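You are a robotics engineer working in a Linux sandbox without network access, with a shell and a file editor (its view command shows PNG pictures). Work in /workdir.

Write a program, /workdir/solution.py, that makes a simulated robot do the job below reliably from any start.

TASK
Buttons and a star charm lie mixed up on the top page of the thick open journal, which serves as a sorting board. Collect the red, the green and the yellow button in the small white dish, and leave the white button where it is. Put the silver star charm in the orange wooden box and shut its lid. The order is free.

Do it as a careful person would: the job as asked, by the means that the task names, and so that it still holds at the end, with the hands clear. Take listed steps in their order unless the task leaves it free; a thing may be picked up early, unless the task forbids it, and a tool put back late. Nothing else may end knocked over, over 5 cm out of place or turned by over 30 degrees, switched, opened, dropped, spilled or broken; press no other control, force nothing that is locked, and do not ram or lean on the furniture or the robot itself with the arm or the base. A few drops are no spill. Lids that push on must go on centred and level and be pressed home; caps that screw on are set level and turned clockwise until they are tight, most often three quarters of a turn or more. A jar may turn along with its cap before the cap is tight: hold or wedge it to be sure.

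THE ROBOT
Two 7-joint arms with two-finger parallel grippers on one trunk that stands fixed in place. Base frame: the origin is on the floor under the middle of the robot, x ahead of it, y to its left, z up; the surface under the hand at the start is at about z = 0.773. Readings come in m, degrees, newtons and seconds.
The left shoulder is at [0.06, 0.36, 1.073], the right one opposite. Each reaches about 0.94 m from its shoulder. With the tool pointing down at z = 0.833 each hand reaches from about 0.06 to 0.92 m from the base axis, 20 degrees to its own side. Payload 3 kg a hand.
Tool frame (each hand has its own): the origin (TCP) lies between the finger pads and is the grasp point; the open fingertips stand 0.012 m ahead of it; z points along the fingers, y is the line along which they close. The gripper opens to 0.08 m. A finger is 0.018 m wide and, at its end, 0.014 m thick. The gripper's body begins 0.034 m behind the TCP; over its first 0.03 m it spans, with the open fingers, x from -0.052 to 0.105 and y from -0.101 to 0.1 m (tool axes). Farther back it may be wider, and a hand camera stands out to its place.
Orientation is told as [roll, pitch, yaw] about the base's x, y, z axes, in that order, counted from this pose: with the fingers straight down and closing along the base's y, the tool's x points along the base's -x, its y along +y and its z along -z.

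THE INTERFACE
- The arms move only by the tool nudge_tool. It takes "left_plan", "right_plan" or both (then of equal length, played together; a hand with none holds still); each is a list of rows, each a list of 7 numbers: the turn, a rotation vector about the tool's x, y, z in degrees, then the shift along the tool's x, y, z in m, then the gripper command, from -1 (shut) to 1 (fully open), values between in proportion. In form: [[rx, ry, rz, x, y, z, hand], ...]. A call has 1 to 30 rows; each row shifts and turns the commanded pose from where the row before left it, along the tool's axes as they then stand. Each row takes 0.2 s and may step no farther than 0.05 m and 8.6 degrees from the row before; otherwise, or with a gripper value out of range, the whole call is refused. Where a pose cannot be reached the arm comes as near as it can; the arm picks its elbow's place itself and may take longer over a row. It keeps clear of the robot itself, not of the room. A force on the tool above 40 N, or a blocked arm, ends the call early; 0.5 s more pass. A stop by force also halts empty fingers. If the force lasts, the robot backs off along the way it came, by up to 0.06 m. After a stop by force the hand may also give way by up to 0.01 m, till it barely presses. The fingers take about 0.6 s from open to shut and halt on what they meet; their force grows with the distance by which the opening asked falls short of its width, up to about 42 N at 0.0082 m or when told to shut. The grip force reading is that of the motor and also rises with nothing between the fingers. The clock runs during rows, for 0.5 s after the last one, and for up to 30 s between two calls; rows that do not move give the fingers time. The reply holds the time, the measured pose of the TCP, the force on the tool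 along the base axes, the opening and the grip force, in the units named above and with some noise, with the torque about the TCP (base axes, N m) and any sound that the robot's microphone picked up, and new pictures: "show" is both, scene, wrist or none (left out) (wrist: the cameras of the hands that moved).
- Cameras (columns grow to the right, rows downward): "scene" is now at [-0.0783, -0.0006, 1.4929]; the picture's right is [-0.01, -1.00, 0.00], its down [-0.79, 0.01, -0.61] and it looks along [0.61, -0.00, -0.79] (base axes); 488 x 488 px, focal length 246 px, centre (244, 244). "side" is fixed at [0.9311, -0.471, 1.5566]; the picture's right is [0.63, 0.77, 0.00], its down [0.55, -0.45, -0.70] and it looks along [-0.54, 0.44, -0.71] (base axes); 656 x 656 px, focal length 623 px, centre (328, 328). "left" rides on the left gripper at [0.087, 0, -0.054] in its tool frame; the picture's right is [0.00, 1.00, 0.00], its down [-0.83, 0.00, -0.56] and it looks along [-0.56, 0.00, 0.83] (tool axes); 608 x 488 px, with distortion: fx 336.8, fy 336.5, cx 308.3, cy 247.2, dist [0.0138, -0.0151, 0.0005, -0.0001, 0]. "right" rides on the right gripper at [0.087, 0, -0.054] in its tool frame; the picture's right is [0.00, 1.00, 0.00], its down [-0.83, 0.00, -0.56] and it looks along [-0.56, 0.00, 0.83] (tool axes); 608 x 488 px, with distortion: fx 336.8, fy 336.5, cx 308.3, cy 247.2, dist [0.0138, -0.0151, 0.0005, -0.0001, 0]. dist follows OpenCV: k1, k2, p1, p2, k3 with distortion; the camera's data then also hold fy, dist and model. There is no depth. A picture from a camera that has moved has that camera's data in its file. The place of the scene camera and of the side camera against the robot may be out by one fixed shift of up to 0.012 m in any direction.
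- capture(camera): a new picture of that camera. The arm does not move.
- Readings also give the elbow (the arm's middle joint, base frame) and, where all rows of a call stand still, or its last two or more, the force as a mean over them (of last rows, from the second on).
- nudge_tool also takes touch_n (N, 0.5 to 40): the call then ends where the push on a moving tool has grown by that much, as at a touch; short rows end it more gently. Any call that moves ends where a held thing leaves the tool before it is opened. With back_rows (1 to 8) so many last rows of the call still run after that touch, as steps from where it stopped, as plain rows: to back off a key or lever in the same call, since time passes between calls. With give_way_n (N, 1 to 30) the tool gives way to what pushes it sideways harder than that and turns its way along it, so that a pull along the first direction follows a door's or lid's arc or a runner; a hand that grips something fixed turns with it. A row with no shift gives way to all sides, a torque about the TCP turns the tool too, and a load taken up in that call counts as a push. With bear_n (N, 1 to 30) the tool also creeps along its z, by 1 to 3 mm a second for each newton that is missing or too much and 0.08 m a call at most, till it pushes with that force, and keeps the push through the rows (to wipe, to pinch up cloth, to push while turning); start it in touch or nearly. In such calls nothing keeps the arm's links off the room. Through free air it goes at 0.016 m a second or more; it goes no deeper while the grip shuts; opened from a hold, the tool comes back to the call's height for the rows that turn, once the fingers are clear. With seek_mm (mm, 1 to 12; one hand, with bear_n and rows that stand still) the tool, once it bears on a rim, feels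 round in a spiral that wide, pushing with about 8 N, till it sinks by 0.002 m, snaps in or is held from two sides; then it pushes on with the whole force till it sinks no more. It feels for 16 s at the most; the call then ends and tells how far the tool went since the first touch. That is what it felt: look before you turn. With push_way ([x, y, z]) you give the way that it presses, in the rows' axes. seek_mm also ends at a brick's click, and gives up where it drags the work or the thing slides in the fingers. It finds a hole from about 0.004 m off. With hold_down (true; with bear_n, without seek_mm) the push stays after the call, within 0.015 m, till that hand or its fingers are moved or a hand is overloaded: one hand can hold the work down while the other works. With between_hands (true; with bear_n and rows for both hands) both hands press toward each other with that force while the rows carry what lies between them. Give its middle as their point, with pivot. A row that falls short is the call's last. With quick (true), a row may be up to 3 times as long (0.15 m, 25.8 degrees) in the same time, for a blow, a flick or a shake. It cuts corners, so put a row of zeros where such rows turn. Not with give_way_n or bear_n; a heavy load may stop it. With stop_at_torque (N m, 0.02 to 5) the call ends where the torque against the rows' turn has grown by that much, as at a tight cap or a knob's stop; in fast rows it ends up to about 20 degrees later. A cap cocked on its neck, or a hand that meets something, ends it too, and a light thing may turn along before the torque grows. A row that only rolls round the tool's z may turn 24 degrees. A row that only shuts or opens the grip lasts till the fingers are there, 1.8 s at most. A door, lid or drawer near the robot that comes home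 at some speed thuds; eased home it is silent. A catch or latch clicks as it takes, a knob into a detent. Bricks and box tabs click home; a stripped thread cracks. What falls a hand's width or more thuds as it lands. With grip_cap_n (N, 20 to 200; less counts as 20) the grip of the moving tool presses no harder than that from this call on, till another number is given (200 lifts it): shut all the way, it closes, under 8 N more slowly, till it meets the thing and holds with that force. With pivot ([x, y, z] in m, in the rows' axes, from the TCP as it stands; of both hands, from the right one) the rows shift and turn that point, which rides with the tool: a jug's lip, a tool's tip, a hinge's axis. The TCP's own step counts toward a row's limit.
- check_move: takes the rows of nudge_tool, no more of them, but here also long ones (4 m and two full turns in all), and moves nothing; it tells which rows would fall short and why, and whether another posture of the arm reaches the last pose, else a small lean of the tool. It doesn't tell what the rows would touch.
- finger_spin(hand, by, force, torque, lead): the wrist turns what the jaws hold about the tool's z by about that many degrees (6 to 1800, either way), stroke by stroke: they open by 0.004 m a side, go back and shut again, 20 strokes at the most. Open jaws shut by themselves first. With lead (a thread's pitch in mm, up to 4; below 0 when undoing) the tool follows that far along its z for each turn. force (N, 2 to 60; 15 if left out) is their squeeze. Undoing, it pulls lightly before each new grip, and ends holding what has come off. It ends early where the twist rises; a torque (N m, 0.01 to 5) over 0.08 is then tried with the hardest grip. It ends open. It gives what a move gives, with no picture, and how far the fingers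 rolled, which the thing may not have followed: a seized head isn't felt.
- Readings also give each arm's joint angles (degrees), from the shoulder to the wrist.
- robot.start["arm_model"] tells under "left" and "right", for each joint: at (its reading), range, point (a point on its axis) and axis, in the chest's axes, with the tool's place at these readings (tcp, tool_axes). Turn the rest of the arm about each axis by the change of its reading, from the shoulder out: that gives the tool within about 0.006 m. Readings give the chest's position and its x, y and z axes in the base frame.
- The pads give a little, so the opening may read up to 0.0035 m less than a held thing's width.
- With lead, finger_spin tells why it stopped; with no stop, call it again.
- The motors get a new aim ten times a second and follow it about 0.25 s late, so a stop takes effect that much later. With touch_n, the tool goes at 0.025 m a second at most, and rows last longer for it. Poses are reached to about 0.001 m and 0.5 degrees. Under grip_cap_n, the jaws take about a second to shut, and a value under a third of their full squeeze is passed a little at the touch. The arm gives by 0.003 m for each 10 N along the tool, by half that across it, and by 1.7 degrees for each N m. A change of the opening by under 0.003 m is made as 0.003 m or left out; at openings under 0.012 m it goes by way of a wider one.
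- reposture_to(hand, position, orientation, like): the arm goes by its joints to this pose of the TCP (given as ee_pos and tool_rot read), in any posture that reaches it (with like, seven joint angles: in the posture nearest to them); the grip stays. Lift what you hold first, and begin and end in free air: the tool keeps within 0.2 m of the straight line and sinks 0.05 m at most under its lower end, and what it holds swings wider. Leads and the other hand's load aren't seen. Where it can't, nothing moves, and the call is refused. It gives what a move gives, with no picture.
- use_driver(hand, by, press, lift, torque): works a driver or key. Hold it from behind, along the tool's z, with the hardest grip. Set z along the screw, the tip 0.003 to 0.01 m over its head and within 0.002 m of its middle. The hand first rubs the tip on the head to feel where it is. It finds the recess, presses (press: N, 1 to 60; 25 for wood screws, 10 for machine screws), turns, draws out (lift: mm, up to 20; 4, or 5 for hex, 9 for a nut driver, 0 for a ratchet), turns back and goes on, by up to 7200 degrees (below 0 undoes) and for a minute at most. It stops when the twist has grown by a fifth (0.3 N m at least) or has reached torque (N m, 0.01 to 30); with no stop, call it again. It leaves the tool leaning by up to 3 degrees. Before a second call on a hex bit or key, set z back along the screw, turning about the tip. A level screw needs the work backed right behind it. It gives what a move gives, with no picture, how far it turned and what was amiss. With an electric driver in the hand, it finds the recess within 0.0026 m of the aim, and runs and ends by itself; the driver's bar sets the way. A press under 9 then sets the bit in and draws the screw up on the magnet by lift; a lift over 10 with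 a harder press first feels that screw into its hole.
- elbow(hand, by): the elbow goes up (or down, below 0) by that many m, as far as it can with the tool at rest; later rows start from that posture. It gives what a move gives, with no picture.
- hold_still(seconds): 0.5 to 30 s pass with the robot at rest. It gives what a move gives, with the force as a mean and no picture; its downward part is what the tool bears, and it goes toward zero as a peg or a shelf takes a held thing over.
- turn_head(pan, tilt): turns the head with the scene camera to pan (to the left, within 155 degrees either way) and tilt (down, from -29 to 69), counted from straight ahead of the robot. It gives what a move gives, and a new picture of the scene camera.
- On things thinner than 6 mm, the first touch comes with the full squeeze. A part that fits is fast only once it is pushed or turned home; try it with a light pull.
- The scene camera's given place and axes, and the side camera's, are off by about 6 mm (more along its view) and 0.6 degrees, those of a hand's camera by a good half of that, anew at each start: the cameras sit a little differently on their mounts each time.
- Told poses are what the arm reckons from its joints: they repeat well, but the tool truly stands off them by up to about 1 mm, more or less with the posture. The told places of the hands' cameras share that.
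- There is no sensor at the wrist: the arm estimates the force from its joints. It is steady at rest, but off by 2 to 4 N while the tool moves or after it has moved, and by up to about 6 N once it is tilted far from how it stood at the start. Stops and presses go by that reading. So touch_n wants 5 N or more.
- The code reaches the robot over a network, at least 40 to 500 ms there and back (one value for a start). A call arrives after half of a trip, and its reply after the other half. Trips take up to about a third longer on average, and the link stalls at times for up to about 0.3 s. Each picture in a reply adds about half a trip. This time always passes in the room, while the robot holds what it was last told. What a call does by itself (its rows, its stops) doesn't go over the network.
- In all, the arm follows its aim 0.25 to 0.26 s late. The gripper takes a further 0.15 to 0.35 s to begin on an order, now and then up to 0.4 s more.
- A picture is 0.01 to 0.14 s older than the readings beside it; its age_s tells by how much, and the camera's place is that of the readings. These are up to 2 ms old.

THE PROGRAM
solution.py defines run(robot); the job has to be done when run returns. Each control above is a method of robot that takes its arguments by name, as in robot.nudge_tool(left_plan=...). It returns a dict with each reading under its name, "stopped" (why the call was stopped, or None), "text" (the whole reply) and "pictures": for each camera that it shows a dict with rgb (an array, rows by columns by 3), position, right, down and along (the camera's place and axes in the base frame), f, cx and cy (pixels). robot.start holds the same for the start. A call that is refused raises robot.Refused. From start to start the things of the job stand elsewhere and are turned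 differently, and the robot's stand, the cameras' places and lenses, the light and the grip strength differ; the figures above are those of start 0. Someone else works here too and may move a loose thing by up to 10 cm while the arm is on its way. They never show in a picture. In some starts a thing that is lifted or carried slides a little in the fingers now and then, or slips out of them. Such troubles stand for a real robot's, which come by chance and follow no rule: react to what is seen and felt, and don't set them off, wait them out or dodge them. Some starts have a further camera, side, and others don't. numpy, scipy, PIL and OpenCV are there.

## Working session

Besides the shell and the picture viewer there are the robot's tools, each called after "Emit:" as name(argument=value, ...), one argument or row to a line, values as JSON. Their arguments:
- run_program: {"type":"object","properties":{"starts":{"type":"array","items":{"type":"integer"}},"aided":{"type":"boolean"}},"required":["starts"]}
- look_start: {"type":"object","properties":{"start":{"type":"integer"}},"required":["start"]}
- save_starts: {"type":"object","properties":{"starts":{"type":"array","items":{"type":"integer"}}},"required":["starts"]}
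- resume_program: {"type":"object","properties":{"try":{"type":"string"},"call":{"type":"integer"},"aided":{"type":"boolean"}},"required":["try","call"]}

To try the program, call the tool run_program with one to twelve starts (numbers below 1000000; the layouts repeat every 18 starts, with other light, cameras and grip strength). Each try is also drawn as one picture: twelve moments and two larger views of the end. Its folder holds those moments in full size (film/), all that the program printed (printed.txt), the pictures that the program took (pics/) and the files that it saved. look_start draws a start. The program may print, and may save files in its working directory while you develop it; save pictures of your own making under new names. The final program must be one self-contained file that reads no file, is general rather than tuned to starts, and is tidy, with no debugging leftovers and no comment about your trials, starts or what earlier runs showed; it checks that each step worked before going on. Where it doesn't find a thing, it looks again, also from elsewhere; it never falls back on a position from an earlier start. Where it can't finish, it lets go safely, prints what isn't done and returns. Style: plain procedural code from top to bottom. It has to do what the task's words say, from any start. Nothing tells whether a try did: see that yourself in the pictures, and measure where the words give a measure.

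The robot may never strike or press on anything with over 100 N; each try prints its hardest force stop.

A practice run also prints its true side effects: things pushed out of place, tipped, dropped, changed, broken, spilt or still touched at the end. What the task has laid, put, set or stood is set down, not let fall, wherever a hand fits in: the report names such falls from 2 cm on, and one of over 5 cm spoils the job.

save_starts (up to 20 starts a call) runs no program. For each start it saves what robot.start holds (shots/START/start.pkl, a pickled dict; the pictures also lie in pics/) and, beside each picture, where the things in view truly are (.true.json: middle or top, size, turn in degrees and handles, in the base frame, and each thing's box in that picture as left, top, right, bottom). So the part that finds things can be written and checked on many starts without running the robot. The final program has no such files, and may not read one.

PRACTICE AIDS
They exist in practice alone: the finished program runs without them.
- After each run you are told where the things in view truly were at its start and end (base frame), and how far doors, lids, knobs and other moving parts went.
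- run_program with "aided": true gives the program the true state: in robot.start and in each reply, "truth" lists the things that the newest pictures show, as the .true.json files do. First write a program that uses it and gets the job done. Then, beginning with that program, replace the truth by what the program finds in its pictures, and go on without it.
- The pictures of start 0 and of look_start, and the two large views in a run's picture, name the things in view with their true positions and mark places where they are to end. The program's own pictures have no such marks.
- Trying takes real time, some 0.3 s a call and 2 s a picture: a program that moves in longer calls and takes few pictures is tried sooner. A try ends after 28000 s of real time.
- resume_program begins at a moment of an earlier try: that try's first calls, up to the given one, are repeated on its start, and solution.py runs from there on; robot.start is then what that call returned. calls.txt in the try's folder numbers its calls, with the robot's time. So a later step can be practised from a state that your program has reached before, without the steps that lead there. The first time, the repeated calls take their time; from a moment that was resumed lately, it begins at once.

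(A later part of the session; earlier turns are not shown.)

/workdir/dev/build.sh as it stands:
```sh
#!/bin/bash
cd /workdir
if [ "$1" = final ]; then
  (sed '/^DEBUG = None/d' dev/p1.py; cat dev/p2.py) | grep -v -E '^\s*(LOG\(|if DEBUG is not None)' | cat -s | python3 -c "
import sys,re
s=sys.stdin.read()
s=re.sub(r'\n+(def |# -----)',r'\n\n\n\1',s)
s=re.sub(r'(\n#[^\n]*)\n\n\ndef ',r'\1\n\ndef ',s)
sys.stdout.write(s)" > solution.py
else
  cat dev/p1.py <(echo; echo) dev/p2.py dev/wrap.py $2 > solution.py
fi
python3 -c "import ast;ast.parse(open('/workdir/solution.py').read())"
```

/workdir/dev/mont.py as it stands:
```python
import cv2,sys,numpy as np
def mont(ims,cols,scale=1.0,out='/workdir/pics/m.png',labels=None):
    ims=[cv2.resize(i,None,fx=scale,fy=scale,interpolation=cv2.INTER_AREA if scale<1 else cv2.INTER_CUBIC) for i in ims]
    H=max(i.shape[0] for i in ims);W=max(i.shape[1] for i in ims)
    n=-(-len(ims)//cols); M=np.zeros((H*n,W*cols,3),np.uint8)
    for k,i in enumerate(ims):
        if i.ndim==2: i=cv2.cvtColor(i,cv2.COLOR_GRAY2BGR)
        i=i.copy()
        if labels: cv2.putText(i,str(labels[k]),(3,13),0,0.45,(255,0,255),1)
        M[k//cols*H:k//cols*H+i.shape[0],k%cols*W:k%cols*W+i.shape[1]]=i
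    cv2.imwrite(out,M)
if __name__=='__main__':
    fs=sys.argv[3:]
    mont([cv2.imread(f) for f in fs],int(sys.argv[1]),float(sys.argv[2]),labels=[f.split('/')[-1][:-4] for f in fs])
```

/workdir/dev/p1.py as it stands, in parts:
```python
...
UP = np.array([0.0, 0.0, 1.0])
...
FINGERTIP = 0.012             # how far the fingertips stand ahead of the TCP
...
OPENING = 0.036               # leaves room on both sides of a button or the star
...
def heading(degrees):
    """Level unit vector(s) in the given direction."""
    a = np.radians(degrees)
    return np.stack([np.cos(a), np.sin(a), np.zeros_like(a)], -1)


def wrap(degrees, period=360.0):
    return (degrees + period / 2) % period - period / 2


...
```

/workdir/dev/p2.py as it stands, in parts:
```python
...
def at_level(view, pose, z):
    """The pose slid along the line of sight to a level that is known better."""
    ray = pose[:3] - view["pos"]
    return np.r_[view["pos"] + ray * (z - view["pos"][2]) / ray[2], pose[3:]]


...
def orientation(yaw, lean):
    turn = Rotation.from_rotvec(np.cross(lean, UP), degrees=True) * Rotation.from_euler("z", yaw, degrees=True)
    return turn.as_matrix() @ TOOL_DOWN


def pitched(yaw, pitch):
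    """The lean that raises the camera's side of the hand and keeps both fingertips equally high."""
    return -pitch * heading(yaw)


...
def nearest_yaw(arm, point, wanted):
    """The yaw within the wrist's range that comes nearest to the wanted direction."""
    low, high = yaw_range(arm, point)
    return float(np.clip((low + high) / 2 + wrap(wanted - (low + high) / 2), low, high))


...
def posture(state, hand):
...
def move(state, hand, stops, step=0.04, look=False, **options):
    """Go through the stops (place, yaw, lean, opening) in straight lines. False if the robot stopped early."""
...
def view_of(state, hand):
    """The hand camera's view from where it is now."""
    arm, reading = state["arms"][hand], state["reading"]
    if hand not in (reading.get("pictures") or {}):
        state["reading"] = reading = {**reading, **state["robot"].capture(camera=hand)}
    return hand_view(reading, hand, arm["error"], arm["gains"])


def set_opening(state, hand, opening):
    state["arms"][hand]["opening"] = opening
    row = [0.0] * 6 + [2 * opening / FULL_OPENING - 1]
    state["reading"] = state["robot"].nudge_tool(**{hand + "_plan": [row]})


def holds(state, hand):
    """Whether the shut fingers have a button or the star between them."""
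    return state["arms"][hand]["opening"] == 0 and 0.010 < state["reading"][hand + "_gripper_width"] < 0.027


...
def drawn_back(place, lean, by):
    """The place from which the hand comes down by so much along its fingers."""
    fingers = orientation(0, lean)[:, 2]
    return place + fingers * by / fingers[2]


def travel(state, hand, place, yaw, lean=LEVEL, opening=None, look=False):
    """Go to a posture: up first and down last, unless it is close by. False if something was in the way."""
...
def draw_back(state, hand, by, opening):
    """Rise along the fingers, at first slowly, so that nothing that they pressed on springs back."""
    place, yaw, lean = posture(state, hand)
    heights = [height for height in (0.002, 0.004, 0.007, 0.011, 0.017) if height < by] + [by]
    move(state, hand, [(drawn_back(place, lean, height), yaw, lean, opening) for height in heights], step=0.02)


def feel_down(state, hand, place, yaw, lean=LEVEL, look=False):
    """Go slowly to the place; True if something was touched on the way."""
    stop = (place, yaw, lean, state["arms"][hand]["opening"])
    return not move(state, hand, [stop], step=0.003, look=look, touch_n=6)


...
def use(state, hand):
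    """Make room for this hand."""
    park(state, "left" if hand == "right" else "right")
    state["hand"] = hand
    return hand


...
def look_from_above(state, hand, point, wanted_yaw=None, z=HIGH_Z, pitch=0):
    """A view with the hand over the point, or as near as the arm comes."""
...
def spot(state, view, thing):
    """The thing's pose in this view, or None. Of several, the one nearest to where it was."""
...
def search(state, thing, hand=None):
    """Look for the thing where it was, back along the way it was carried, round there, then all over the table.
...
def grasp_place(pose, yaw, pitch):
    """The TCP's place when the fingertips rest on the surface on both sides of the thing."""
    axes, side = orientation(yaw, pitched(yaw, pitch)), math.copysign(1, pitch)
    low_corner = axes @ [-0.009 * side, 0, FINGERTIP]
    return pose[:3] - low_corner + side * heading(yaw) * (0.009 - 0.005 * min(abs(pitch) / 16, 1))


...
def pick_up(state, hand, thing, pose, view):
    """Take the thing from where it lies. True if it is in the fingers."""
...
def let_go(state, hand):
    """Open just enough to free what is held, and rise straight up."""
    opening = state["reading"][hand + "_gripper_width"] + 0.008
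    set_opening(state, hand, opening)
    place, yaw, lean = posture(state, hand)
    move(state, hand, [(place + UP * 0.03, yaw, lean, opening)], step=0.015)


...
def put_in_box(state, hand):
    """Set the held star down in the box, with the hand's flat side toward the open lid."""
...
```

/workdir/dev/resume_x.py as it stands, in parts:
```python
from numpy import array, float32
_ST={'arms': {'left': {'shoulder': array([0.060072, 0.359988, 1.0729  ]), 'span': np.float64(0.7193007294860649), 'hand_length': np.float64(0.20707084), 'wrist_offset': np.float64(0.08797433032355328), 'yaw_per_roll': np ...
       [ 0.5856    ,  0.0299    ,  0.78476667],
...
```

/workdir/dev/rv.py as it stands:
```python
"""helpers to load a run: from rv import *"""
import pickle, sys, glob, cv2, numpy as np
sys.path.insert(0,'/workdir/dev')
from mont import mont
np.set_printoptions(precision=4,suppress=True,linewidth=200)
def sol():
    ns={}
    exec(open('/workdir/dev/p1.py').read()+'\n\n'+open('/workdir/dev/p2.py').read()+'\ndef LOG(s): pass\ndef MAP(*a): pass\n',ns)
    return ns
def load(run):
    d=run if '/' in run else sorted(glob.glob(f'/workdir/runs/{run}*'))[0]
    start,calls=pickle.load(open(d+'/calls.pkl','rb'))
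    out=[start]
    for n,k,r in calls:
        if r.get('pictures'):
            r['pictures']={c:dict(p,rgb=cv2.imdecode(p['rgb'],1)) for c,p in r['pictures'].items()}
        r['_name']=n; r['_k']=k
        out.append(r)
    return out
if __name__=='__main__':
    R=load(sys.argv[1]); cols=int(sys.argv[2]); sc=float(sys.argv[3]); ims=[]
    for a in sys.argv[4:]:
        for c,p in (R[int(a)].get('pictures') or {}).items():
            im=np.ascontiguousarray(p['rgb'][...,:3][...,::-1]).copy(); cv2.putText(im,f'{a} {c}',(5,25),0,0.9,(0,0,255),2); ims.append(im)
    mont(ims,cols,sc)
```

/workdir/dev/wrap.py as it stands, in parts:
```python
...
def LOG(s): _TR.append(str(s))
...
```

```bash
cd /workdir; sed -n '1,/\[26\]/p' runs/012_start1/trace.txt | sed -E 's/array//g; s/ +/ /g; s/nudge //; s/np.float64//g' | grep -v -E 'survey|spot box'| cut -c1-170; cp pics/m.png pics/m1.png; python3 dev/rv.py 012 4 0.6 6 7 9 10 20 22 23 15
```

```text
 [1] left n5 t65.5 [0.538, 0.0562, 0.98] [-0.1, 0.2, -107.5] w0.036 PIC 
spot star [] [0.15, 0.0, 0.0]
search star None
 [2] left n12 t71.9 [0.5625, 0.0367, 0.9799] [0.1, -0.2, -39.5] w0.036 PIC 
spot star [([0.5324, 0.0549, 0.7686, 5.068 ])] [0.75, 0.0, 0.0]
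search star [0.5324 0.0549 0.7686 5.068 ]
 [3] left n4 t76.5 [0.5904, 0.0101, 0.9796] [-0.3, 11.9, -38.1] w0.036 PIC 
 [4] left n4 t78.4 [0.5404, 0.0124, 0.9803] [0.1, 12.2, -37.5] w0.036 PIC 
 [5] left n4 t80.3 [0.576, 0.0578, 0.9801] [0.1, 12.3, -38.1] w0.036 PIC 
spot star [([0.5321, 0.0551, 0.764 , 4.8781])] [0.74, 0.2, 0.09]
spot star [([0.536 , 0.0547, 0.7509, 4.4789])] [0.69, 0.21, 0.2]
spot star [([0.5316, 0.0546, 0.7702, 5.2914])] [0.76, 0.22, 0.13]
ground level 0.7731 n 4 True [0.5319 0.0552 0.7731] [(0.764), (0.76), (0.7702), (0.7686)]
map 1
grasp [ 11.6218 -157.1219 24. ]
 [6] left n21 t94.5 [0.4902, 0.0366, 0.8894] [0.5, 24.3, -157.0] w0.036 
 [7] left n8 t97.0 [0.5003, 0.042, 0.8622] [-0.4, 23.8, -157.2] w0.036 PIC 
spot star [([0.5309, 0.0556, 0.772 , 4.9577])] [0.56, 0.17, 0.08]
grasp [ 11.7899 -157.0423 24. ]
 [8] left n12 t103.0 [0.5189, 0.0499, 0.818] [0.1, 24.0, -157.0] w0.036 PIC 
spot star [] [0.18, 0.04, 0.01]
 [9] left n5 t106.8 [0.5263, 0.0538, 0.7973] [0.1, 24.0, -156.9] w0.036 
 [10] left n10 t108.8 [0.5302, 0.0548, 0.7875] [0.0, 24.0, -157.0] w0.036 PIC stopped in row 6 (left hand): the force on the tool changed by as much as was asked; the c
touch star rise -0.2 seen False off -0.4 -0.5 yaw -157 pitch 24 pose [0.531 0.0557 0.7729 4.9577]
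 [11] left n1 t110.7 [0.5295, 0.054, 0.7904] [0.1, 24.0, -156.9] w0.0 stopped in row 1 (left hand): the force on the tool passed its limit at 43 N (the readings
grip 0.0
pick star failed
 [12] left n6 t112.8 [0.5176, 0.0493, 0.8187] [0.1, 24.0, -156.9] w0.036 
 [13] left n8 t115.3 [0.5306, 0.0553, 0.9804] [0.1, 0.1, -157.3] w0.036 PIC 
spot star [] [0.21, 0.05, 0.0]
 [14] left n30 t125.2 [0.5118, 0.1172, 0.9797] [-0.4, 0.0, 66.4] w0.036 
 [15] left n4 t126.9 [0.5106, 0.1219, 0.9799] [-0.4, 0.0, 81.2] w0.036 PIC 
spot star [([ 0.5381, 0.0558, 0.7623, 12.0138])] [0.53, 0.1, 0.06]
search star [ 0.5381 0.0558 0.7623 12.0138]
 [16] left n20 t134.7 [0.5957, 0.0091, 0.9794] [0.0, 12.3, -38.9] w0.036 PIC 
 [17] left n4 t136.7 [0.5456, 0.0128, 0.9803] [-0.3, 11.9, -39.5] w0.036 PIC 
 [18] left n4 t138.6 [0.5825, 0.0571, 0.98] [0.0, 12.2, -39.4] w0.036 PIC 
spot star [([ 0.5367, 0.0542, 0.7621, 11.2921])] [0.47, 0.25, 0.16]
spot star [([ 0.5418, 0.0532, 0.746 , 10.9715])] [0.44, 0.07, -0.25]
spot star [([ 0.5372, 0.0521, 0.7621, 11.7936])] [0.48, 0.23, 0.08]
ground level 0.7750 n 4 True [0.5366 0.0544 0.775 ] [(0.7621), (0.76), (0.7621), (0.7623)]
map 2
grasp [ 14.4708 -159.7079 30. ]
 [19] left n22 t152.9 [0.4808, 0.0332, 0.8903] [0.4, 30.2, -159.4] w0.036 
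 [20] left n8 t155.5 [0.4934, 0.0387, 0.8638] [-0.3, 29.9, -159.5] w0.036 PIC 
spot star [([ 0.5361, 0.0545, 0.771 , 11.3303])] [0.47, 0.08, 0.06]
grasp [ 14.6428 -159.6697 27. ]
 [21] left n13 t162.0 [0.5213, 0.0488, 0.8201] [-0.1, 27.1, -159.9] w0.036 PIC 
spot star [] [0.05, -0.03, -0.07]
 [22] left n5 t165.5 [0.5296, 0.0518, 0.7995] [-0.1, 27.1, -159.9] w0.036 
 [23] left n11 t167.9 [0.5363, 0.054, 0.7876] [0.2, 26.9, -159.4] w0.036 PIC stopped in row 7 (left hand): the force on the tool changed by as much as was asked; the c
touch star rise -2.2 seen False off 1.4 -0.5 yaw -160 pitch 27 pose [ 0.5361 0.0545 0.7728 11.3303]
 [24] left n1 t169.6 [0.5362, 0.0533, 0.7885] [0.2, 26.9, -159.4] w0.0 stopped in row 1 (left hand): the force on the tool passed its limit at 40 N (the readings
grip 0.0
pick star failed
 [25] left n6 t171.8 [0.5222, 0.0483, 0.818] [0.2, 26.9, -159.4] w0.036 
 [26] left n9 t174.4 [0.5357, 0.0545, 0.9804] [0.3, 0.2, -159.6] w0.036 PIC 
```

View /workdir/pics/m1.png

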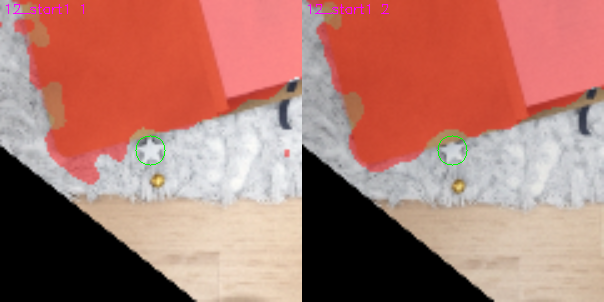

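View /workdir/pics/m.png

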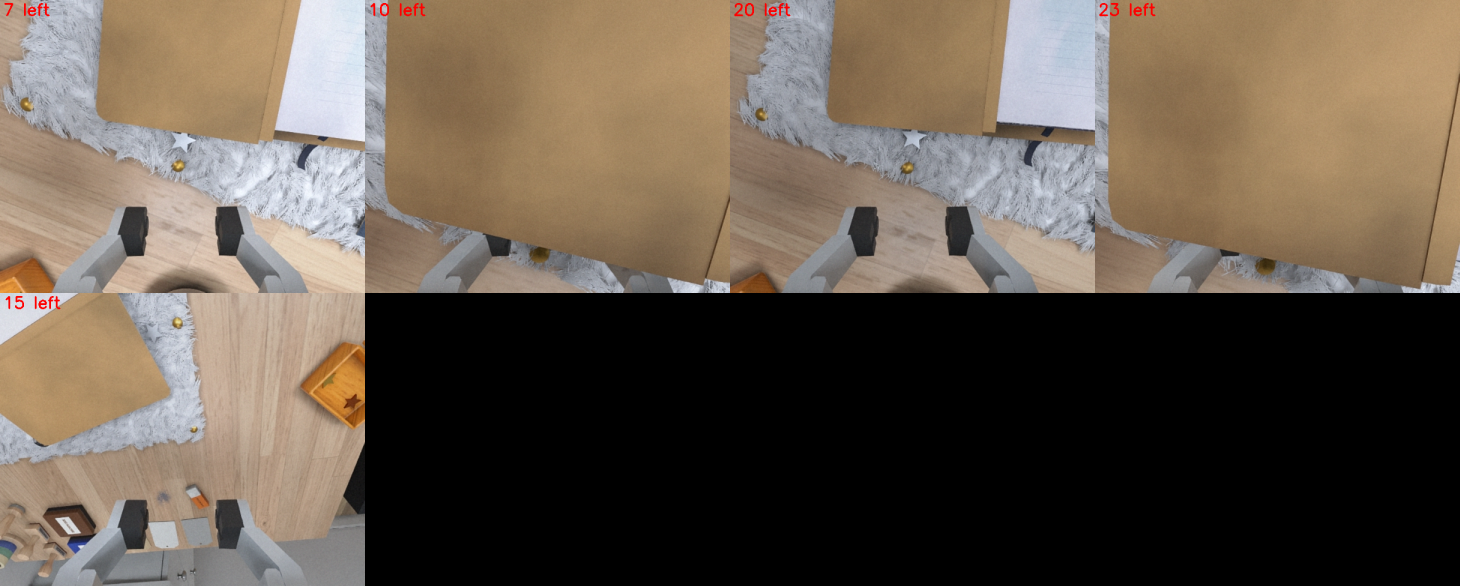

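```bash
cd /workdir; cat > dev/x1.py <<'E'

def box_the_star(state):
    hand='left'; yaw,pitch=-175.0,24; lean=pitched(yaw,pitch)
    pose=np.array([0.5315,0.0553,0.773,4.96])
    sign=1 if abs(wrap(pose[3]-yaw,72))<18 else -1
    c=pose[:3]+sign*0.0037*heading(yaw)
    place=grasp_place(c,yaw,pitch)+0.0015*heading(yaw)*1
    travel(state,hand,drawn_back(place,lean,0.01),yaw,lean,OPENING)
    feel_down(state,hand,drawn_back(place,lean,-0.012),yaw,lean)
    set_opening(state,hand,0.0)
    draw_back(state,hand,0.025,0.0)
    travel(state,hand,np.array([0.45,0.05,0.89]),yaw,look=True)
    LOG(f'sign {sign} holds {holds(state,hand)}')
    if holds(state,hand): LOG(put_in_box(state,hand)); look_from_above(state,hand,state['places']['box'],state['places']['box'][3],.89)
E
dev/build.sh dev "dev/resume_x.py dev/x1.py"
```

```text
(no output)
```

Emit:
resume_program(
  try="011_start1",
  call=19,
  aided=true,
)

```text
start 1: the program ran to its end; ended at 109 s after 15 calls; force stops 0; side effects: none; picture: runs/013_start1/film.png
truly, at the start (base frame, m): star charm middle [0.62, -0.012, 0.824], turned -90.0 degrees; wooden trinket box middle [0.294, 0.159, 0.774], turned 138.0 degrees; trinket box lid middle [0.26, 0.122, 0.821], turned to 110.0 degrees (shut 0.0, open 110.0); button middle [0.617, -0.074, 0.824], turned -90.0 degrees; trinket dish middle [0.349, -0.025, 0.773], turned -139.0 degrees; button middle [0.674, -0.058, 0.824], turned -90.0 degrees; button middle [0.732, -0.042, 0.824], turned -90.0 degrees; seahorse chipboard shape middle [0.56, -0.151, 0.775], turned -90.0 degrees; lighthouse chipboard shape middle [0.562, -0.18, 0.775], turned -90.0 degrees; sailing boat chipboard shape middle [0.548, -0.217, 0.775], turned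 -90.0 degrees; eraser middle [0.52, 0.35, 0.766], turned -70.0 degrees; kelp chipboard shape middle [0.55, -0.261, 0.775], turned -90.0 degrees; jellyfish chipboard shape middle [0.655, -0.158, 0.775], turned -90.0 degrees; first journal insert middle [0.664, -0.023, 0.817], turned to -0.0 degrees (shut 0.0, open 180.0); journal cover middle [0.636, 0.09, 0.81], turned to 190.0 degrees (shut 0.0, open 190.0); chipboard backing board middle [0.667, -0.202, 0.773], turned -90.0 degrees
truly, at the end (base frame, m): star charm middle [0.3, 0.166, 0.765], turned -39.0 degrees; wooden trinket box middle [0.294, 0.159, 0.774], turned 138.0 degrees; trinket box lid middle [0.261, 0.122, 0.821], turned to 110.0 degrees (shut 0.0, open 110.0); button middle [0.617, -0.074, 0.824], turned -90.0 degrees; trinket dish middle [0.349, -0.025, 0.773], turned -139.0 degrees; button middle [0.675, -0.058, 0.824], turned -90.0 degrees; button middle [0.733, -0.043, 0.824], turned -90.0 degrees; glue cap middle [0.662, -0.46, 0.935], turned 162.0 degrees; blank hang tag middle [0.535, 0.48, 0.761], turned -88.0 degrees; kelp sticker middle [0.543, -0.404, 0.774], its own corners [[0.529, -0.375, 0.774], [0.529, -0.432, 0.774], [0.557, -0.432, 0.774], [0.557, -0.375, 0.774]], 100% lying open; eraser middle [0.52, 0.35, 0.766], turned -70.0 degrees; fair winds sticker middle [0.576, -0.404, 0.774], its own corners [[0.564, -0.375, 0.774], [0.563, -0.432, 0.774], [0.588, -0.432, 0.774], [0.588, -0.375, 0.774]], 100% lying open; glue bottle middle [0.662, -0.46, 0.858], turned 162.0 degrees; bone folder middle [0.55, -0.621, 0.776], turned -78.0 degrees; starfish sticker middle [0.571, -0.342, 0.774], its own corners [[0.551, -0.316, 0.774], [0.551, -0.368, 0.774], [0.601, -0.368, 0.774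], [0.601, -0.316, 0.774]], 100% lying open; herring sticker middle [0.62, -0.405, 0.774], its own corners [[0.596, -0.377, 0.774], [0.596, -0.433, 0.774], [0.644, -0.433, 0.774], [0.644, -0.377, 0.774]], 100% lying open
truly, parts that move: trinket box lid turns from 0 (shut) to 110 (open) degrees: 110 at the start, 110 to 110 on the way, 110 at the end; first journal insert turns from 0 (shut) to 180 (open) degrees: -0 at the start, -0 to -0 on the way, -0 at the end; journal cover turns from 0 (shut) to 190 (open) degrees: 190 at the start, 190 to 190 on the way, 190 at the end; second journal insert turns from 0 (shut) to 175 (open) degrees: -0 at the start, -0 to -0 on the way, -0 at the end; third journal insert turns from 0 (shut) to 160 (open) degrees: -0 at the start, -0 to -0 on the way, -0 at the end
Not done: the red button is not in the dish; the green button is not in the dish; the yellow button is not in the dish; the star is not in the box; the lid is not shut.
```

```bash
cd /workdir; sed -E 's/array//g; s/ +/ /g; s/nudge //; s/np.float64//g' runs/013*/trace.txt | grep -v -E 'survey|spot box'| cut -c1-130
```

```text
 [1] left n13 t67.1 [0.4865, 0.0512, 0.8897] [0.0, 24.3, -175.3] w0.036 
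 [2] left n21 t72.2 [0.5285, 0.0548, 0.7971] [0.0, 24.1, -174.6] w0.036 
 [3] left n8 t74.3 [0.532, 0.0552, 0.7876] [0.0, 23.8, -174.9] w0.036 stopped in row 6 (left hand): the force on the tool changed 
 [4] left n1 t75.8 [0.532, 0.0552, 0.7876] [0.0, 23.8, -174.9] w0.0203 
 [5] left n6 t77.8 [0.521, 0.0548, 0.8126] [0.0, 23.8, -174.9] w0.0203 
 [6] left n7 t80.3 [0.4509, 0.0495, 0.89] [-0.2, 0.0, -175.0] w0.0203 
 [7] left n3 t81.8 [0.4496, 0.0497, 0.8899] [-0.2, 0.1, -175.0] w0.0203 PIC 
sign -1 holds True
 [8] left n9 t84.8 [0.2937, 0.1597, 0.8994] [0.1, -0.2, -132.5] w0.0203 PIC 
 [9] left n1 t86.4 [0.3025, 0.169, 0.8902] [0.2, -0.2, -131.2] w0.0203 
 [10] left n30 t93.3 [0.3027, 0.1693, 0.8002] [-0.2, 0.2, -131.8] w0.0203 
 [11] left n9 t95.8 [0.3025, 0.1693, 0.7808] [-0.2, 0.2, -131.7] w0.0199 PIC stopped in row 8 (left hand): the force on the tool c
box [ 0.2953 0.1603 0.76 228.5512 110. ] yaw -131 rise 0.3 orange 0.88
 [12] left n1 t97.6 [0.3025, 0.1693, 0.781] [-0.2, 0.3, -131.7] w0.0279 
 [13] left n3 t99.0 [0.3028, 0.1696, 0.8109] [-0.2, 0.1, -131.7] w0.0279 
True
 [14] left n18 t103.5 [0.2953, 0.1598, 0.8895] [-0.2, 0.3, -131.7] w0.0358 PIC 
 [15] left n21 t108.9 [0.3584, 0.4818, 1.0715] [-0.2, -0.1, 0.4] w0.0358 
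```

```bash
cd /workdir; cat > dev/x2.py <<'E'

def collect_buttons(state): pass
def shut_lid(state): pass
def box_the_star(state):
    hand=use(state,'left'); star,view=search(state,'star',None); hand=state['hand']
    pick_up(state,hand,'star',star,view)
    P=np.array([0.45,-0.03,0.76]); y0=nearest_yaw(state['arms'][hand],P,0)
    travel(state,hand,P+UP*0.03,y0); feel_down(state,hand,P+UP*0.008,y0); let_go(state,hand)
    state['places']['star']=P; state['lid_shut']=True
    trials=[(p,m,o) for p in (24,) for m in (18,0) for o in (0.5,2,3.5,5,6.5)]+[(30,18,o) for o in (0.5,2,3.5,5)]+[(p,m,o) for p in (15,) for m in (18,0) for o in (2,4.5,7)]
    for pitch,mis,off in trials:
        k=state['places']['star']
        travel(state,hand,np.r_[k[:2],0.76+0.05],y0,opening=OPENING,look=True)
        v=view_of(state,hand); pose=spot(state,v,'star')
        if pose is None:
            pose,v=search(state,'star')
            if pose is None: return
            pose=at_level(v,pose,.76)
            travel(state,hand,np.r_[pose[:2],0.76+0.05],y0,opening=OPENING,look=True)
            v2=view_of(state,hand); p2=spot(state,v2,'star')
            if p2 is not None: pose,v=p2,v2
        pose=at_level(v,pose,0.76); state['places']['star']=pose
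        yaw=y0+wrap(pose[3]+90+mis-y0,36); lean=pitched(yaw,pitch)
        c=pose[:3]+(0 if mis==0 else 0.0037*heading(yaw)*(1 if abs(wrap(pose[3]-yaw,72))<18 else -1))
        place=c-orientation(yaw,lean)@[-0.009,0,FINGERTIP]+heading(yaw)*off/1000
        travel(state,hand,drawn_back(place,lean,0.035),yaw,lean,OPENING)
        feel_down(state,hand,drawn_back(place,lean,-0.012),yaw,lean)
        e=posture(state,hand)[0]-place
        set_opening(state,hand,0.0); st=state['reading']['stopped']; w=state['reading'][hand+'_gripper_width']
        draw_back(state,hand,0.012,0.0)
        LOG(f"TRIAL pitch {pitch} mis {mis} off {off}+{e@heading(yaw)*1e3:.1f} dz {e[2]*1e3:.1f} sign {abs(wrap(pose[3]-yaw,72))<18} w {w} {state['reading'][hand+'_gripper_width']} {'STOP' if st else ''}")
        if holds(state,hand):
            feel_down(state,hand,place+UP*0.001,yaw,lean)
        set_opening(state,hand,OPENING); draw_back(state,hand,0.02,OPENING)
E
dev/build.sh dev "dev/x2.py"
```

```text
(no output)
```

Emit:
run_program(
  starts=[0],
  aided=true,
)

```text
start 0: the program ran to its end; ended at 456 s after 206 calls; force stops 3, the hardest at 63 N; side effects: none; picture: runs/014_start0/film.png
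truly, at the start (base frame, m): star charm middle [0.67, 0.038, 0.824], turned -90.0 degrees; wooden trinket box middle [0.483, 0.262, 0.774], turned -169.0 degrees; trinket box lid middle [0.492, 0.213, 0.821], turned to 110.0 degrees (shut 0.0, open 110.0); button middle [0.667, -0.024, 0.824], turned -90.0 degrees; trinket dish middle [0.473, -0.308, 0.773], turned 82.0 degrees; button middle [0.724, -0.008, 0.824], turned -90.0 degrees; button middle [0.782, 0.008, 0.824], turned -90.0 degrees; star charm middle [0.509, 0.275, 0.765], turned -160.0 degrees; star charm middle [0.452, 0.263, 0.765], turned -120.0 degrees; eraser middle [0.57, 0.4, 0.766], turned -70.0 degrees; journal cover middle [0.686, 0.14, 0.81], turned to 190.0 degrees (shut 0.0, open 190.0); sailing boat chipboard shape middle [0.598, -0.167, 0.775], turned -90.0 degrees; kelp chipboard shape middle [0.6, -0.21, 0.775], turned -90.0 degrees; lighthouse chipboard shape middle [0.612, -0.13, 0.775], turned -90.0 degrees; glue cap middle [0.712, -0.41, 0.935], turned 162.0 degrees; seahorse chipboard shape middle [0.61, -0.101, 0.775], turned -90.0 degrees
truly, at the end (base frame, m): star charm middle [0.377, -0.06, 0.761], turned 59.0 degrees; wooden trinket box middle [0.483, 0.262, 0.774], turned -169.0 degrees; trinket box lid middle [0.492, 0.213, 0.821], turned to 110.0 degrees (shut 0.0, open 110.0); button middle [0.667, -0.024, 0.824], turned -90.0 degrees; trinket dish middle [0.473, -0.308, 0.773], turned 82.0 degrees; button middle [0.724, -0.008, 0.824], turned -90.0 degrees; button middle [0.782, 0.008, 0.824], turned -90.0 degrees; eraser middle [0.57, 0.4, 0.766], turned -70.0 degrees; glue cap middle [0.712, -0.41, 0.935], turned 162.0 degrees; blank hang tag middle [0.585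, 0.53, 0.761], turned -88.0 degrees; bone folder middle [0.6, -0.57, 0.776], turned -78.0 degrees; kelp sticker middle [0.593, -0.354, 0.774], its own corners [[0.579, -0.325, 0.774], [0.579, -0.382, 0.774], [0.607, -0.382, 0.774], [0.607, -0.325, 0.774]], 100% lying open; fair winds sticker middle [0.626, -0.354, 0.774], its own corners [[0.614, -0.325, 0.774], [0.614, -0.382, 0.774], [0.638, -0.382, 0.774], [0.638, -0.325, 0.774]], 100% lying open; glue bottle middle [0.712, -0.41, 0.858], turned 162.0 degrees; starfish sticker middle [0.621, -0.292, 0.774], its own corners [[0.601, -0.266, 0.774], [0.601, -0.318, 0.774], [0.651, -0.318, 0.774], [0.651, -0.266, 0.774]], 100% lying open; blank hang tag middle [0.665, 0.53, 0.761], turned -94.0 degrees
truly, parts that move: trinket box lid turns from 0 (shut) to 110 (open) degrees: 110 at the start, 110 to 110 on the way, 110 at the end; journal cover turns from 0 (shut) to 190 (open) degrees: 190 at the start, 190 to 190 on the way, 190 at the end; first journal insert turns from 0 (shut) to 180 (open) degrees: -0 at the start, -0 to -0 on the way, -0 at the end; second journal insert turns from 0 (shut) to 175 (open) degrees: -0 at the start, -0 to -0 on the way, -0 at the end; third journal insert turns from 0 (shut) to 160 (open) degrees: -0 at the start, -0 to -0 on the way, -0 at the end
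Not done: the red button is not in the dish; the green button is not in the dish; the yellow button is not in the dish; the star is not in the box.
```

```bash
cd /workdir; grep TRIAL runs/014*/trace.txt
```

```text
TRIAL pitch 24 mis 18 off 0.5+1.5 dz 0.5 sign False w 0.0207 0.0207 
TRIAL pitch 24 mis 18 off 2+0.6 dz 0.8 sign False w 0.0207 0.0207 
TRIAL pitch 24 mis 18 off 3.5+0.9 dz 0.6 sign False w 0.0204 0.0204 
TRIAL pitch 24 mis 18 off 5+-0.2 dz 0.7 sign True w 0.0 0.0 
TRIAL pitch 24 mis 18 off 6.5+-0.0 dz 0.6 sign True w 0.0 0.0 
TRIAL pitch 24 mis 0 off 0.5+0.1 dz 0.8 sign True w 0.0197 0.0197 
TRIAL pitch 24 mis 0 off 2+-0.0 dz 0.4 sign True w 0.0201 0.0201 
TRIAL pitch 24 mis 0 off 3.5+1.1 dz 0.5 sign False w 0.0 0.0 STOP
TRIAL pitch 24 mis 0 off 5+0.7 dz 0.7 sign False w 0.0 0.0 
TRIAL pitch 24 mis 0 off 6.5+1.6 dz 0.7 sign False w 0.0 0.0 
TRIAL pitch 30 mis 18 off 0.5+1.1 dz 0.5 sign True w 0.0207 0.0207 
TRIAL pitch 30 mis 18 off 2+1.1 dz 0.6 sign True w 0.0 0.0 
TRIAL pitch 30 mis 18 off 3.5+-0.5 dz 0.7 sign False w 0.0204 0.0204 
TRIAL pitch 30 mis 18 off 5+-0.8 dz 0.7 sign True w 0.0 0.0 
TRIAL pitch 15 mis 18 off 2+0.8 dz 0.7 sign True w 0.0207 0.0207 
TRIAL pitch 15 mis 18 off 4.5+-0.5 dz 0.6 sign True w 0.0207 0.0207 
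TRIAL pitch 15 mis 18 off 7+0.4 dz 0.6 sign True w 0.0 0.0 STOP
TRIAL pitch 15 mis 0 off 2+-0.3 dz 0.5 sign False w 0.0197 0.0204 
TRIAL pitch 15 mis 0 off 4.5+0.7 dz 0.6 sign False w 0.0201 0.0 
TRIAL pitch 15 mis 0 off 7+-0.0 dz 0.7 sign False w 0.0201 0.0 
```

```bash
cd /workdir; python3 - <<'E'
s=open('dev/x2.py').read()
import re
s=re.sub(r"    trials=.*\n","    trials=[(p,m,o) for p in (27,-18) for m in (0,9,18) for o in (-3,-1.5,0.5)]+[(p,0,o) for p,o in ((6,5),(9,3),(12,1),(-6,5),(-9,3),(-12,1))]\n",s)
s=s.replace("c=pose[:3]+(0 if mis==0 else 0.0037*heading(yaw)*(1 if abs(wrap(pose[3]-yaw,72))<18 else -1))","c=pose[:3]; sd=np.sign(pitch)")
s=s.replace("@[-0.009,0,FINGERTIP]+heading(yaw)*off/1000","@[-0.009*sd,0,FINGERTIP]+sd*heading(yaw)*off/1000").replace("{e@heading(yaw)*1e3:.1f}","{sd*e@heading(yaw)*1e3:.1f}")
s=s.replace("sign {abs(wrap(pose[3]-yaw,72))<18}","diag {(abs(wrap(pose[3]-yaw,72))<18)==(sd>0)}").replace("[0.45,-0.03,0.76]","[0.47,-0.05,0.76]")
open('dev/x2.py','w').write(s)
E
dev/build.sh dev "dev/x2.py"
```

```text
(no output)
```

Emit:
run_program(
  starts=[0],
  aided=true,
)

```text
start 0: the program ran to its end; ended at 492 s after 231 calls; force stops 1, the hardest at 40 N; side effects: none; picture: runs/015_start0/film.png
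truly, at the start (base frame, m): star charm middle [0.67, 0.038, 0.824], turned -90.0 degrees; wooden trinket box middle [0.483, 0.262, 0.774], turned -169.0 degrees; trinket box lid middle [0.492, 0.213, 0.821], turned to 110.0 degrees (shut 0.0, open 110.0); button middle [0.667, -0.024, 0.824], turned -90.0 degrees; trinket dish middle [0.473, -0.308, 0.773], turned 82.0 degrees; button middle [0.724, -0.008, 0.824], turned -90.0 degrees; button middle [0.782, 0.008, 0.824], turned -90.0 degrees; star charm middle [0.509, 0.275, 0.765], turned -160.0 degrees; star charm middle [0.452, 0.263, 0.765], turned -120.0 degrees; eraser middle [0.57, 0.4, 0.766], turned -70.0 degrees; journal cover middle [0.686, 0.14, 0.81], turned to 190.0 degrees (shut 0.0, open 190.0); sailing boat chipboard shape middle [0.598, -0.167, 0.775], turned -90.0 degrees; kelp chipboard shape middle [0.6, -0.21, 0.775], turned -90.0 degrees; lighthouse chipboard shape middle [0.612, -0.13, 0.775], turned -90.0 degrees; glue cap middle [0.712, -0.41, 0.935], turned 162.0 degrees; seahorse chipboard shape middle [0.61, -0.101, 0.775], turned -90.0 degrees
truly, at the end (base frame, m): star charm middle [0.535, -0.053, 0.761], turned -21.0 degrees; wooden trinket box middle [0.483, 0.262, 0.774], turned -169.0 degrees; trinket box lid middle [0.492, 0.213, 0.821], turned to 110.0 degrees (shut 0.0, open 110.0); button middle [0.667, -0.024, 0.824], turned -90.0 degrees; trinket dish middle [0.473, -0.308, 0.773], turned 82.0 degrees; button middle [0.724, -0.008, 0.824], turned -90.0 degrees; button middle [0.782, 0.008, 0.824], turned -90.0 degrees; eraser middle [0.57, 0.4, 0.766], turned -70.0 degrees; glue cap middle [0.712, -0.41, 0.935], turned 162.0 degrees; blank hang tag middle [0.585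, 0.53, 0.761], turned -88.0 degrees; bone folder middle [0.6, -0.57, 0.776], turned -78.0 degrees; kelp sticker middle [0.593, -0.354, 0.774], its own corners [[0.579, -0.325, 0.774], [0.579, -0.382, 0.774], [0.607, -0.382, 0.774], [0.607, -0.325, 0.774]], 100% lying open; fair winds sticker middle [0.626, -0.354, 0.774], its own corners [[0.614, -0.325, 0.774], [0.614, -0.382, 0.774], [0.638, -0.382, 0.774], [0.638, -0.325, 0.774]], 100% lying open; glue bottle middle [0.712, -0.41, 0.858], turned 162.0 degrees; starfish sticker middle [0.621, -0.292, 0.774], its own corners [[0.601, -0.266, 0.774], [0.601, -0.318, 0.774], [0.651, -0.318, 0.774], [0.651, -0.266, 0.774]], 100% lying open; blank hang tag middle [0.665, 0.53, 0.761], turned -94.0 degrees
truly, parts that move: trinket box lid turns from 0 (shut) to 110 (open) degrees: 110 at the start, 110 to 110 on the way, 110 at the end; journal cover turns from 0 (shut) to 190 (open) degrees: 190 at the start, 190 to 190 on the way, 190 at the end; first journal insert turns from 0 (shut) to 180 (open) degrees: -0 at the start, -0 to -0 on the way, -0 at the end; second journal insert turns from 0 (shut) to 175 (open) degrees: -0 at the start, -0 to -0 on the way, -0 at the end; third journal insert turns from 0 (shut) to 160 (open) degrees: -0 at the start, -0 to -0 on the way, -0 at the end
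Not done: the red button is not in the dish; the green button is not in the dish; the yellow button is not in the dish; the star is not in the box.
```

```bash
cd /workdir; grep TRIAL runs/015*/trace.txt
```

```text
TRIAL pitch 27 mis 0 off -3+0.3 dz 0.7 diag False w 0.0 0.0 
TRIAL pitch 27 mis 0 off -1.5+7.8 dz 13.6 diag False w 0.0 0.0 
TRIAL pitch 27 mis 0 off 0.5+6.9 dz 13.6 diag True w 0.0 0.0 
TRIAL pitch 27 mis 9 off -3+6.9 dz 13.4 diag True w 0.0 0.0 
TRIAL pitch 27 mis 9 off -1.5+7.0 dz 13.3 diag True w 0.0 0.0 
TRIAL pitch 27 mis 9 off 0.5+7.3 dz 13.6 diag True w 0.0 0.0 
TRIAL pitch 27 mis 18 off -3+0.2 dz 0.7 diag True w 0.0 0.0 
TRIAL pitch 27 mis 18 off -1.5+7.8 dz 13.4 diag False w 0.0 0.0 
TRIAL pitch 27 mis 18 off 0.5+7.5 dz 13.6 diag False w 0.0 0.0 
TRIAL pitch -18 mis 0 off -3+3.6 dz 10.0 diag True w 0.0 0.0 
TRIAL pitch -18 mis 0 off -1.5+3.1 dz 9.6 diag True w 0.0 0.0 
TRIAL pitch -18 mis 0 off 0.5+2.9 dz 9.3 diag False w 0.0 0.0 
TRIAL pitch -18 mis 9 off -3+3.9 dz 11.1 diag True w 0.0 0.0 
TRIAL pitch -18 mis 9 off -1.5+4.2 dz 10.3 diag True w 0.0 0.0 
TRIAL pitch -18 mis 9 off 0.5+3.0 dz 10.3 diag True w 0.0 0.0 
TRIAL pitch -18 mis 18 off -3+4.3 dz 12.8 diag True w 0.0 0.0 
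TRIAL pitch -18 mis 18 off -1.5+3.5 dz 12.8 diag True w 0.0 0.0 
TRIAL pitch -18 mis 18 off 0.5+3.2 dz 12.0 diag False w 0.0 0.0 
TRIAL pitch 6 mis 0 off 5+-0.3 dz 0.6 diag False w 0.0201 0.0201 
TRIAL pitch 9 mis 0 off 3+0.3 dz 0.6 diag False w 0.0204 0.0204 
TRIAL pitch 12 mis 0 off 1+0.8 dz 0.9 diag True w 0.0197 0.0197 
TRIAL pitch -6 mis 0 off 5+2.3 dz 11.5 diag True w 0.0 0.0 
TRIAL pitch -9 mis 0 off 3+1.6 dz 11.5 diag True w 0.0 0.0 
TRIAL pitch -12 mis 0 off 1+2.4 dz 11.1 diag False w 0.0 0.0 
```

```bash
cd /workdir; python3 - <<'E'
s=open('dev/x2.py').read()
import re
s=re.sub(r"    trials=.*\n","    trials=[(p,0,o) for p,o in ((-6,5),(-9,3),(-12,1))]+[(p,m,o) for o in (0.5,-1.2) for m in (0,9,18) for p in (27,-18) ]\n",s)
s=s.replace("[0.47,-0.05,0.76]","[0.42,-0.03,0.76]")
open('dev/x2.py','w').write(s)
E
dev/build.sh dev "dev/x2.py"
```

```text
(no output)
```

Emit:
run_program(
  starts=[0],
  aided=true,
)

```text
start 0: the program ran to its end; ended at 665 s after 193 calls; force stops 0; side effects: charm is still touched; charm was dropped, not set down; picture: runs/016_start0/film.png
truly, at the start (base frame, m): star charm middle [0.67, 0.038, 0.824], turned -90.0 degrees; wooden trinket box middle [0.483, 0.262, 0.774], turned -169.0 degrees; trinket box lid middle [0.492, 0.213, 0.821], turned to 110.0 degrees (shut 0.0, open 110.0); button middle [0.667, -0.024, 0.824], turned -90.0 degrees; trinket dish middle [0.473, -0.308, 0.773], turned 82.0 degrees; button middle [0.724, -0.008, 0.824], turned -90.0 degrees; button middle [0.782, 0.008, 0.824], turned -90.0 degrees; star charm middle [0.509, 0.275, 0.765], turned -160.0 degrees; star charm middle [0.452, 0.263, 0.765], turned -120.0 degrees; eraser middle [0.57, 0.4, 0.766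], turned -70.0 degrees; journal cover middle [0.686, 0.14, 0.81], turned to 190.0 degrees (shut 0.0, open 190.0); sailing boat chipboard shape middle [0.598, -0.167, 0.775], turned -90.0 degrees; kelp chipboard shape middle [0.6, -0.21, 0.775], turned -90.0 degrees; lighthouse chipboard shape middle [0.612, -0.13, 0.775], turned -90.0 degrees; glue cap middle [0.712, -0.41, 0.935], turned 162.0 degrees; seahorse chipboard shape middle [0.61, -0.101, 0.775], turned -90.0 degrees
truly, at the end (base frame, m): star charm middle [0.003, -0.116, 0.141], turned -34.0 degrees; wooden trinket box middle [0.481, 0.262, 0.774], turned -170.0 degrees; trinket box lid middle [0.49, 0.213, 0.821], turned to 110.0 degrees (shut 0.0, open 110.0); button middle [0.667, -0.024, 0.824], turned -90.0 degrees; trinket dish middle [0.473, -0.308, 0.773], turned 82.0 degrees; button middle [0.725, -0.008, 0.824], turned -90.0 degrees; button middle [0.782, 0.008, 0.824], turned -90.0 degrees; eraser middle [0.57, 0.4, 0.766], turned -70.0 degrees; glue cap middle [0.712, -0.41, 0.935], turned 162.0 degrees; blank hang tag middle [0.585, 0.53, 0.761], turned -88.0 degrees; bone folder middle [0.6, -0.57, 0.776], turned -78.0 degrees; kelp sticker middle [0.593, -0.354, 0.774], its own corners [[0.579, -0.325, 0.774], [0.579, -0.382, 0.774], [0.607, -0.382, 0.774], [0.607, -0.325, 0.774]], 100% lying open; fair winds sticker middle [0.626, -0.354, 0.774], its own corners [[0.614, -0.325, 0.774], [0.614, -0.382, 0.774], [0.638, -0.382, 0.774], [0.638, -0.325, 0.774]], 100% lying open; glue bottle middle [0.712, -0.41, 0.858], turned 162.0 degrees; starfish sticker middle [0.621, -0.292, 0.774], its own corners [[0.601, -0.266, 0.774], [0.601, -0.318, 0.774], [0.651, -0.318, 0.774], [0.651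, -0.266, 0.774]], 100% lying open; blank hang tag middle [0.665, 0.53, 0.761], turned -94.0 degrees
truly, parts that move: trinket box lid turns from 0 (shut) to 110 (open) degrees: 110 at the start, 110 to 110 on the way, 110 at the end; journal cover turns from 0 (shut) to 190 (open) degrees: 190 at the start, 190 to 190 on the way, 190 at the end; first journal insert turns from 0 (shut) to 180 (open) degrees: -0 at the start, -0 to -0 on the way, -0 at the end; second journal insert turns from 0 (shut) to 175 (open) degrees: -0 at the start, -0 to -0 on the way, -0 at the end; third journal insert turns from 0 (shut) to 160 (open) degrees: -0 at the start, -0 to -0 on the way, -0 at the end
Not done: the red button is not in the dish; the green button is not in the dish; the yellow button is not in the dish; the star is not in the box.
```

```bash
cd /workdir; grep TRIAL runs/016*/trace.txt
```

```text
TRIAL pitch -6 mis 0 off 5+0.3 dz 0.9 diag True w 0.0204 0.0204 
TRIAL pitch -9 mis 0 off 3+-0.2 dz 0.6 diag True w 0.0197 0.0197 
TRIAL pitch -12 mis 0 off 1+1.2 dz 0.7 diag False w 0.0204 0.0204 
TRIAL pitch 27 mis 0 off 0.5+0.4 dz 0.5 diag False w 0.0204 0.0204 
TRIAL pitch -18 mis 0 off 0.5+0.6 dz 0.5 diag False w 0.0204 0.0204 
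TRIAL pitch 27 mis 9 off 0.5+1.0 dz 0.4 diag False w 0.0 0.0 
TRIAL pitch -18 mis 9 off 0.5+-0.6 dz 0.5 diag True w 0.0 0.0 
TRIAL pitch 27 mis 18 off 0.5+0.2 dz 0.6 diag False w 0.0204 0.0204 
TRIAL pitch -18 mis 18 off 0.5+0.3 dz 0.6 diag True w 0.0 0.0 
TRIAL pitch 27 mis 0 off -1.2+24.4 dz 46.8 diag False w 0.0 0.0 
```

```bash
cd /workdir; cat > dev/x1.py <<'E'

def box_the_star(state):
    hand='left'; yaw,pitch=-165.0,24; lean=pitched(yaw,pitch)
    pose=np.array([0.5315,0.0553,0.773,4.96])
    place=pose[:3]+UP*0.003-orientation(yaw,lean)@[-0.009,0,FINGERTIP]
    travel(state,hand,drawn_back(place,lean,0.01),yaw,lean,0.0)
    LOG(feel_down(state,hand,drawn_back(place,lean,-0.012),yaw,lean))
    now=posture(state,hand)[0]
    LOG(f'rise {now-place}')
    move(state,hand,[(now+0.015*heading(yaw),yaw,lean,0.0)],step=0.004,bear_n=5,push_way=(orientation(yaw,lean).T@-UP).tolist())
    LOG(state['reading']['text'][:600])
    draw_back(state,hand,0.025,0.0)
    v=look_from_above(state,hand,pose[:3]+0.05*heading(-35),-35,pitch=12); spot(state,v,'star')
E
dev/build.sh dev "dev/resume_x.py dev/x1.py"
```

```text
(no output)
```

Emit:
resume_program(
  try="011_start1",
  call=19,
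  aided=true,
)

```text
start 1: the program ran to its end; ended at 92 s after 7 calls; force stops 0; side effects: none; picture: runs/017_start1/film.png
truly, at the start (base frame, m): star charm middle [0.62, -0.012, 0.824], turned -90.0 degrees; wooden trinket box middle [0.294, 0.159, 0.774], turned 138.0 degrees; trinket box lid middle [0.26, 0.122, 0.821], turned to 110.0 degrees (shut 0.0, open 110.0); button middle [0.617, -0.074, 0.824], turned -90.0 degrees; trinket dish middle [0.349, -0.025, 0.773], turned -139.0 degrees; button middle [0.674, -0.058, 0.824], turned -90.0 degrees; button middle [0.732, -0.042, 0.824], turned -90.0 degrees; seahorse chipboard shape middle [0.56, -0.151, 0.775], turned -90.0 degrees; lighthouse chipboard shape middle [0.562, -0.18, 0.775], turned -90.0 degrees; sailing boat chipboard shape middle [0.548, -0.217, 0.775], turned -90.0 degrees; eraser middle [0.52, 0.35, 0.766], turned -70.0 degrees; kelp chipboard shape middle [0.55, -0.261, 0.775], turned -90.0 degrees; jellyfish chipboard shape middle [0.655, -0.158, 0.775], turned -90.0 degrees; first journal insert middle [0.664, -0.023, 0.817], turned to -0.0 degrees (shut 0.0, open 180.0); journal cover middle [0.636, 0.09, 0.81], turned to 190.0 degrees (shut 0.0, open 190.0); chipboard backing board middle [0.667, -0.202, 0.773], turned -90.0 degrees
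truly, at the end (base frame, m): star charm middle [0.52, 0.05, 0.774], turned -67.0 degrees; wooden trinket box middle [0.294, 0.159, 0.774], turned 138.0 degrees; trinket box lid middle [0.26, 0.122, 0.821], turned to 110.0 degrees (shut 0.0, open 110.0); button middle [0.617, -0.074, 0.824], turned -90.0 degrees; trinket dish middle [0.349, -0.025, 0.773], turned -139.0 degrees; button middle [0.674, -0.058, 0.824], turned -90.0 degrees; button middle [0.732, -0.042, 0.824], turned -90.0 degrees; glue cap middle [0.662, -0.46, 0.935], turned 162.0 degrees; kelp sticker middle [0.543, -0.404, 0.774], its own corners [[0.529, -0.375, 0.774], [0.529, -0.432, 0.774], [0.557, -0.432, 0.774], [0.557, -0.375, 0.774]], 100% lying open; blank hang tag middle [0.535, 0.48, 0.761], turned -88.0 degrees; eraser middle [0.52, 0.35, 0.766], turned -70.0 degrees; fair winds sticker middle [0.576, -0.404, 0.774], its own corners [[0.564, -0.375, 0.774], [0.563, -0.432, 0.774], [0.588, -0.432, 0.774], [0.588, -0.375, 0.774]], 100% lying open; glue bottle middle [0.662, -0.46, 0.858], turned 162.0 degrees; bone folder middle [0.55, -0.621, 0.776], turned -78.0 degrees; starfish sticker middle [0.571, -0.342, 0.774], its own corners [[0.551, -0.316, 0.774], [0.551, -0.368, 0.774], [0.601, -0.368, 0.774], [0.601, -0.316, 0.774]], 100% lying open; herring sticker middle [0.62, -0.405, 0.774], its own corners [[0.596, -0.377, 0.774], [0.596, -0.433, 0.774], [0.644, -0.433, 0.774], [0.644, -0.377, 0.774]], 100% lying open
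truly, parts that move: trinket box lid turns from 0 (shut) to 110 (open) degrees: 110 at the start, 110 to 110 on the way, 110 at the end; first journal insert turns from 0 (shut) to 180 (open) degrees: -0 at the start, -0 to -0 on the way, -0 at the end; journal cover turns from 0 (shut) to 190 (open) degrees: 190 at the start, 190 to 190 on the way, 190 at the end; second journal insert turns from 0 (shut) to 175 (open) degrees: -0 at the start, -0 to -0 on the way, -0 at the end; third journal insert turns from 0 (shut) to 160 (open) degrees: -0 at the start, -0 to -0 on the way, -0 at the end
Not done: the red button is not in the dish; the green button is not in the dish; the yellow button is not in the dish; the star is not in the box; the lid is not shut.
```

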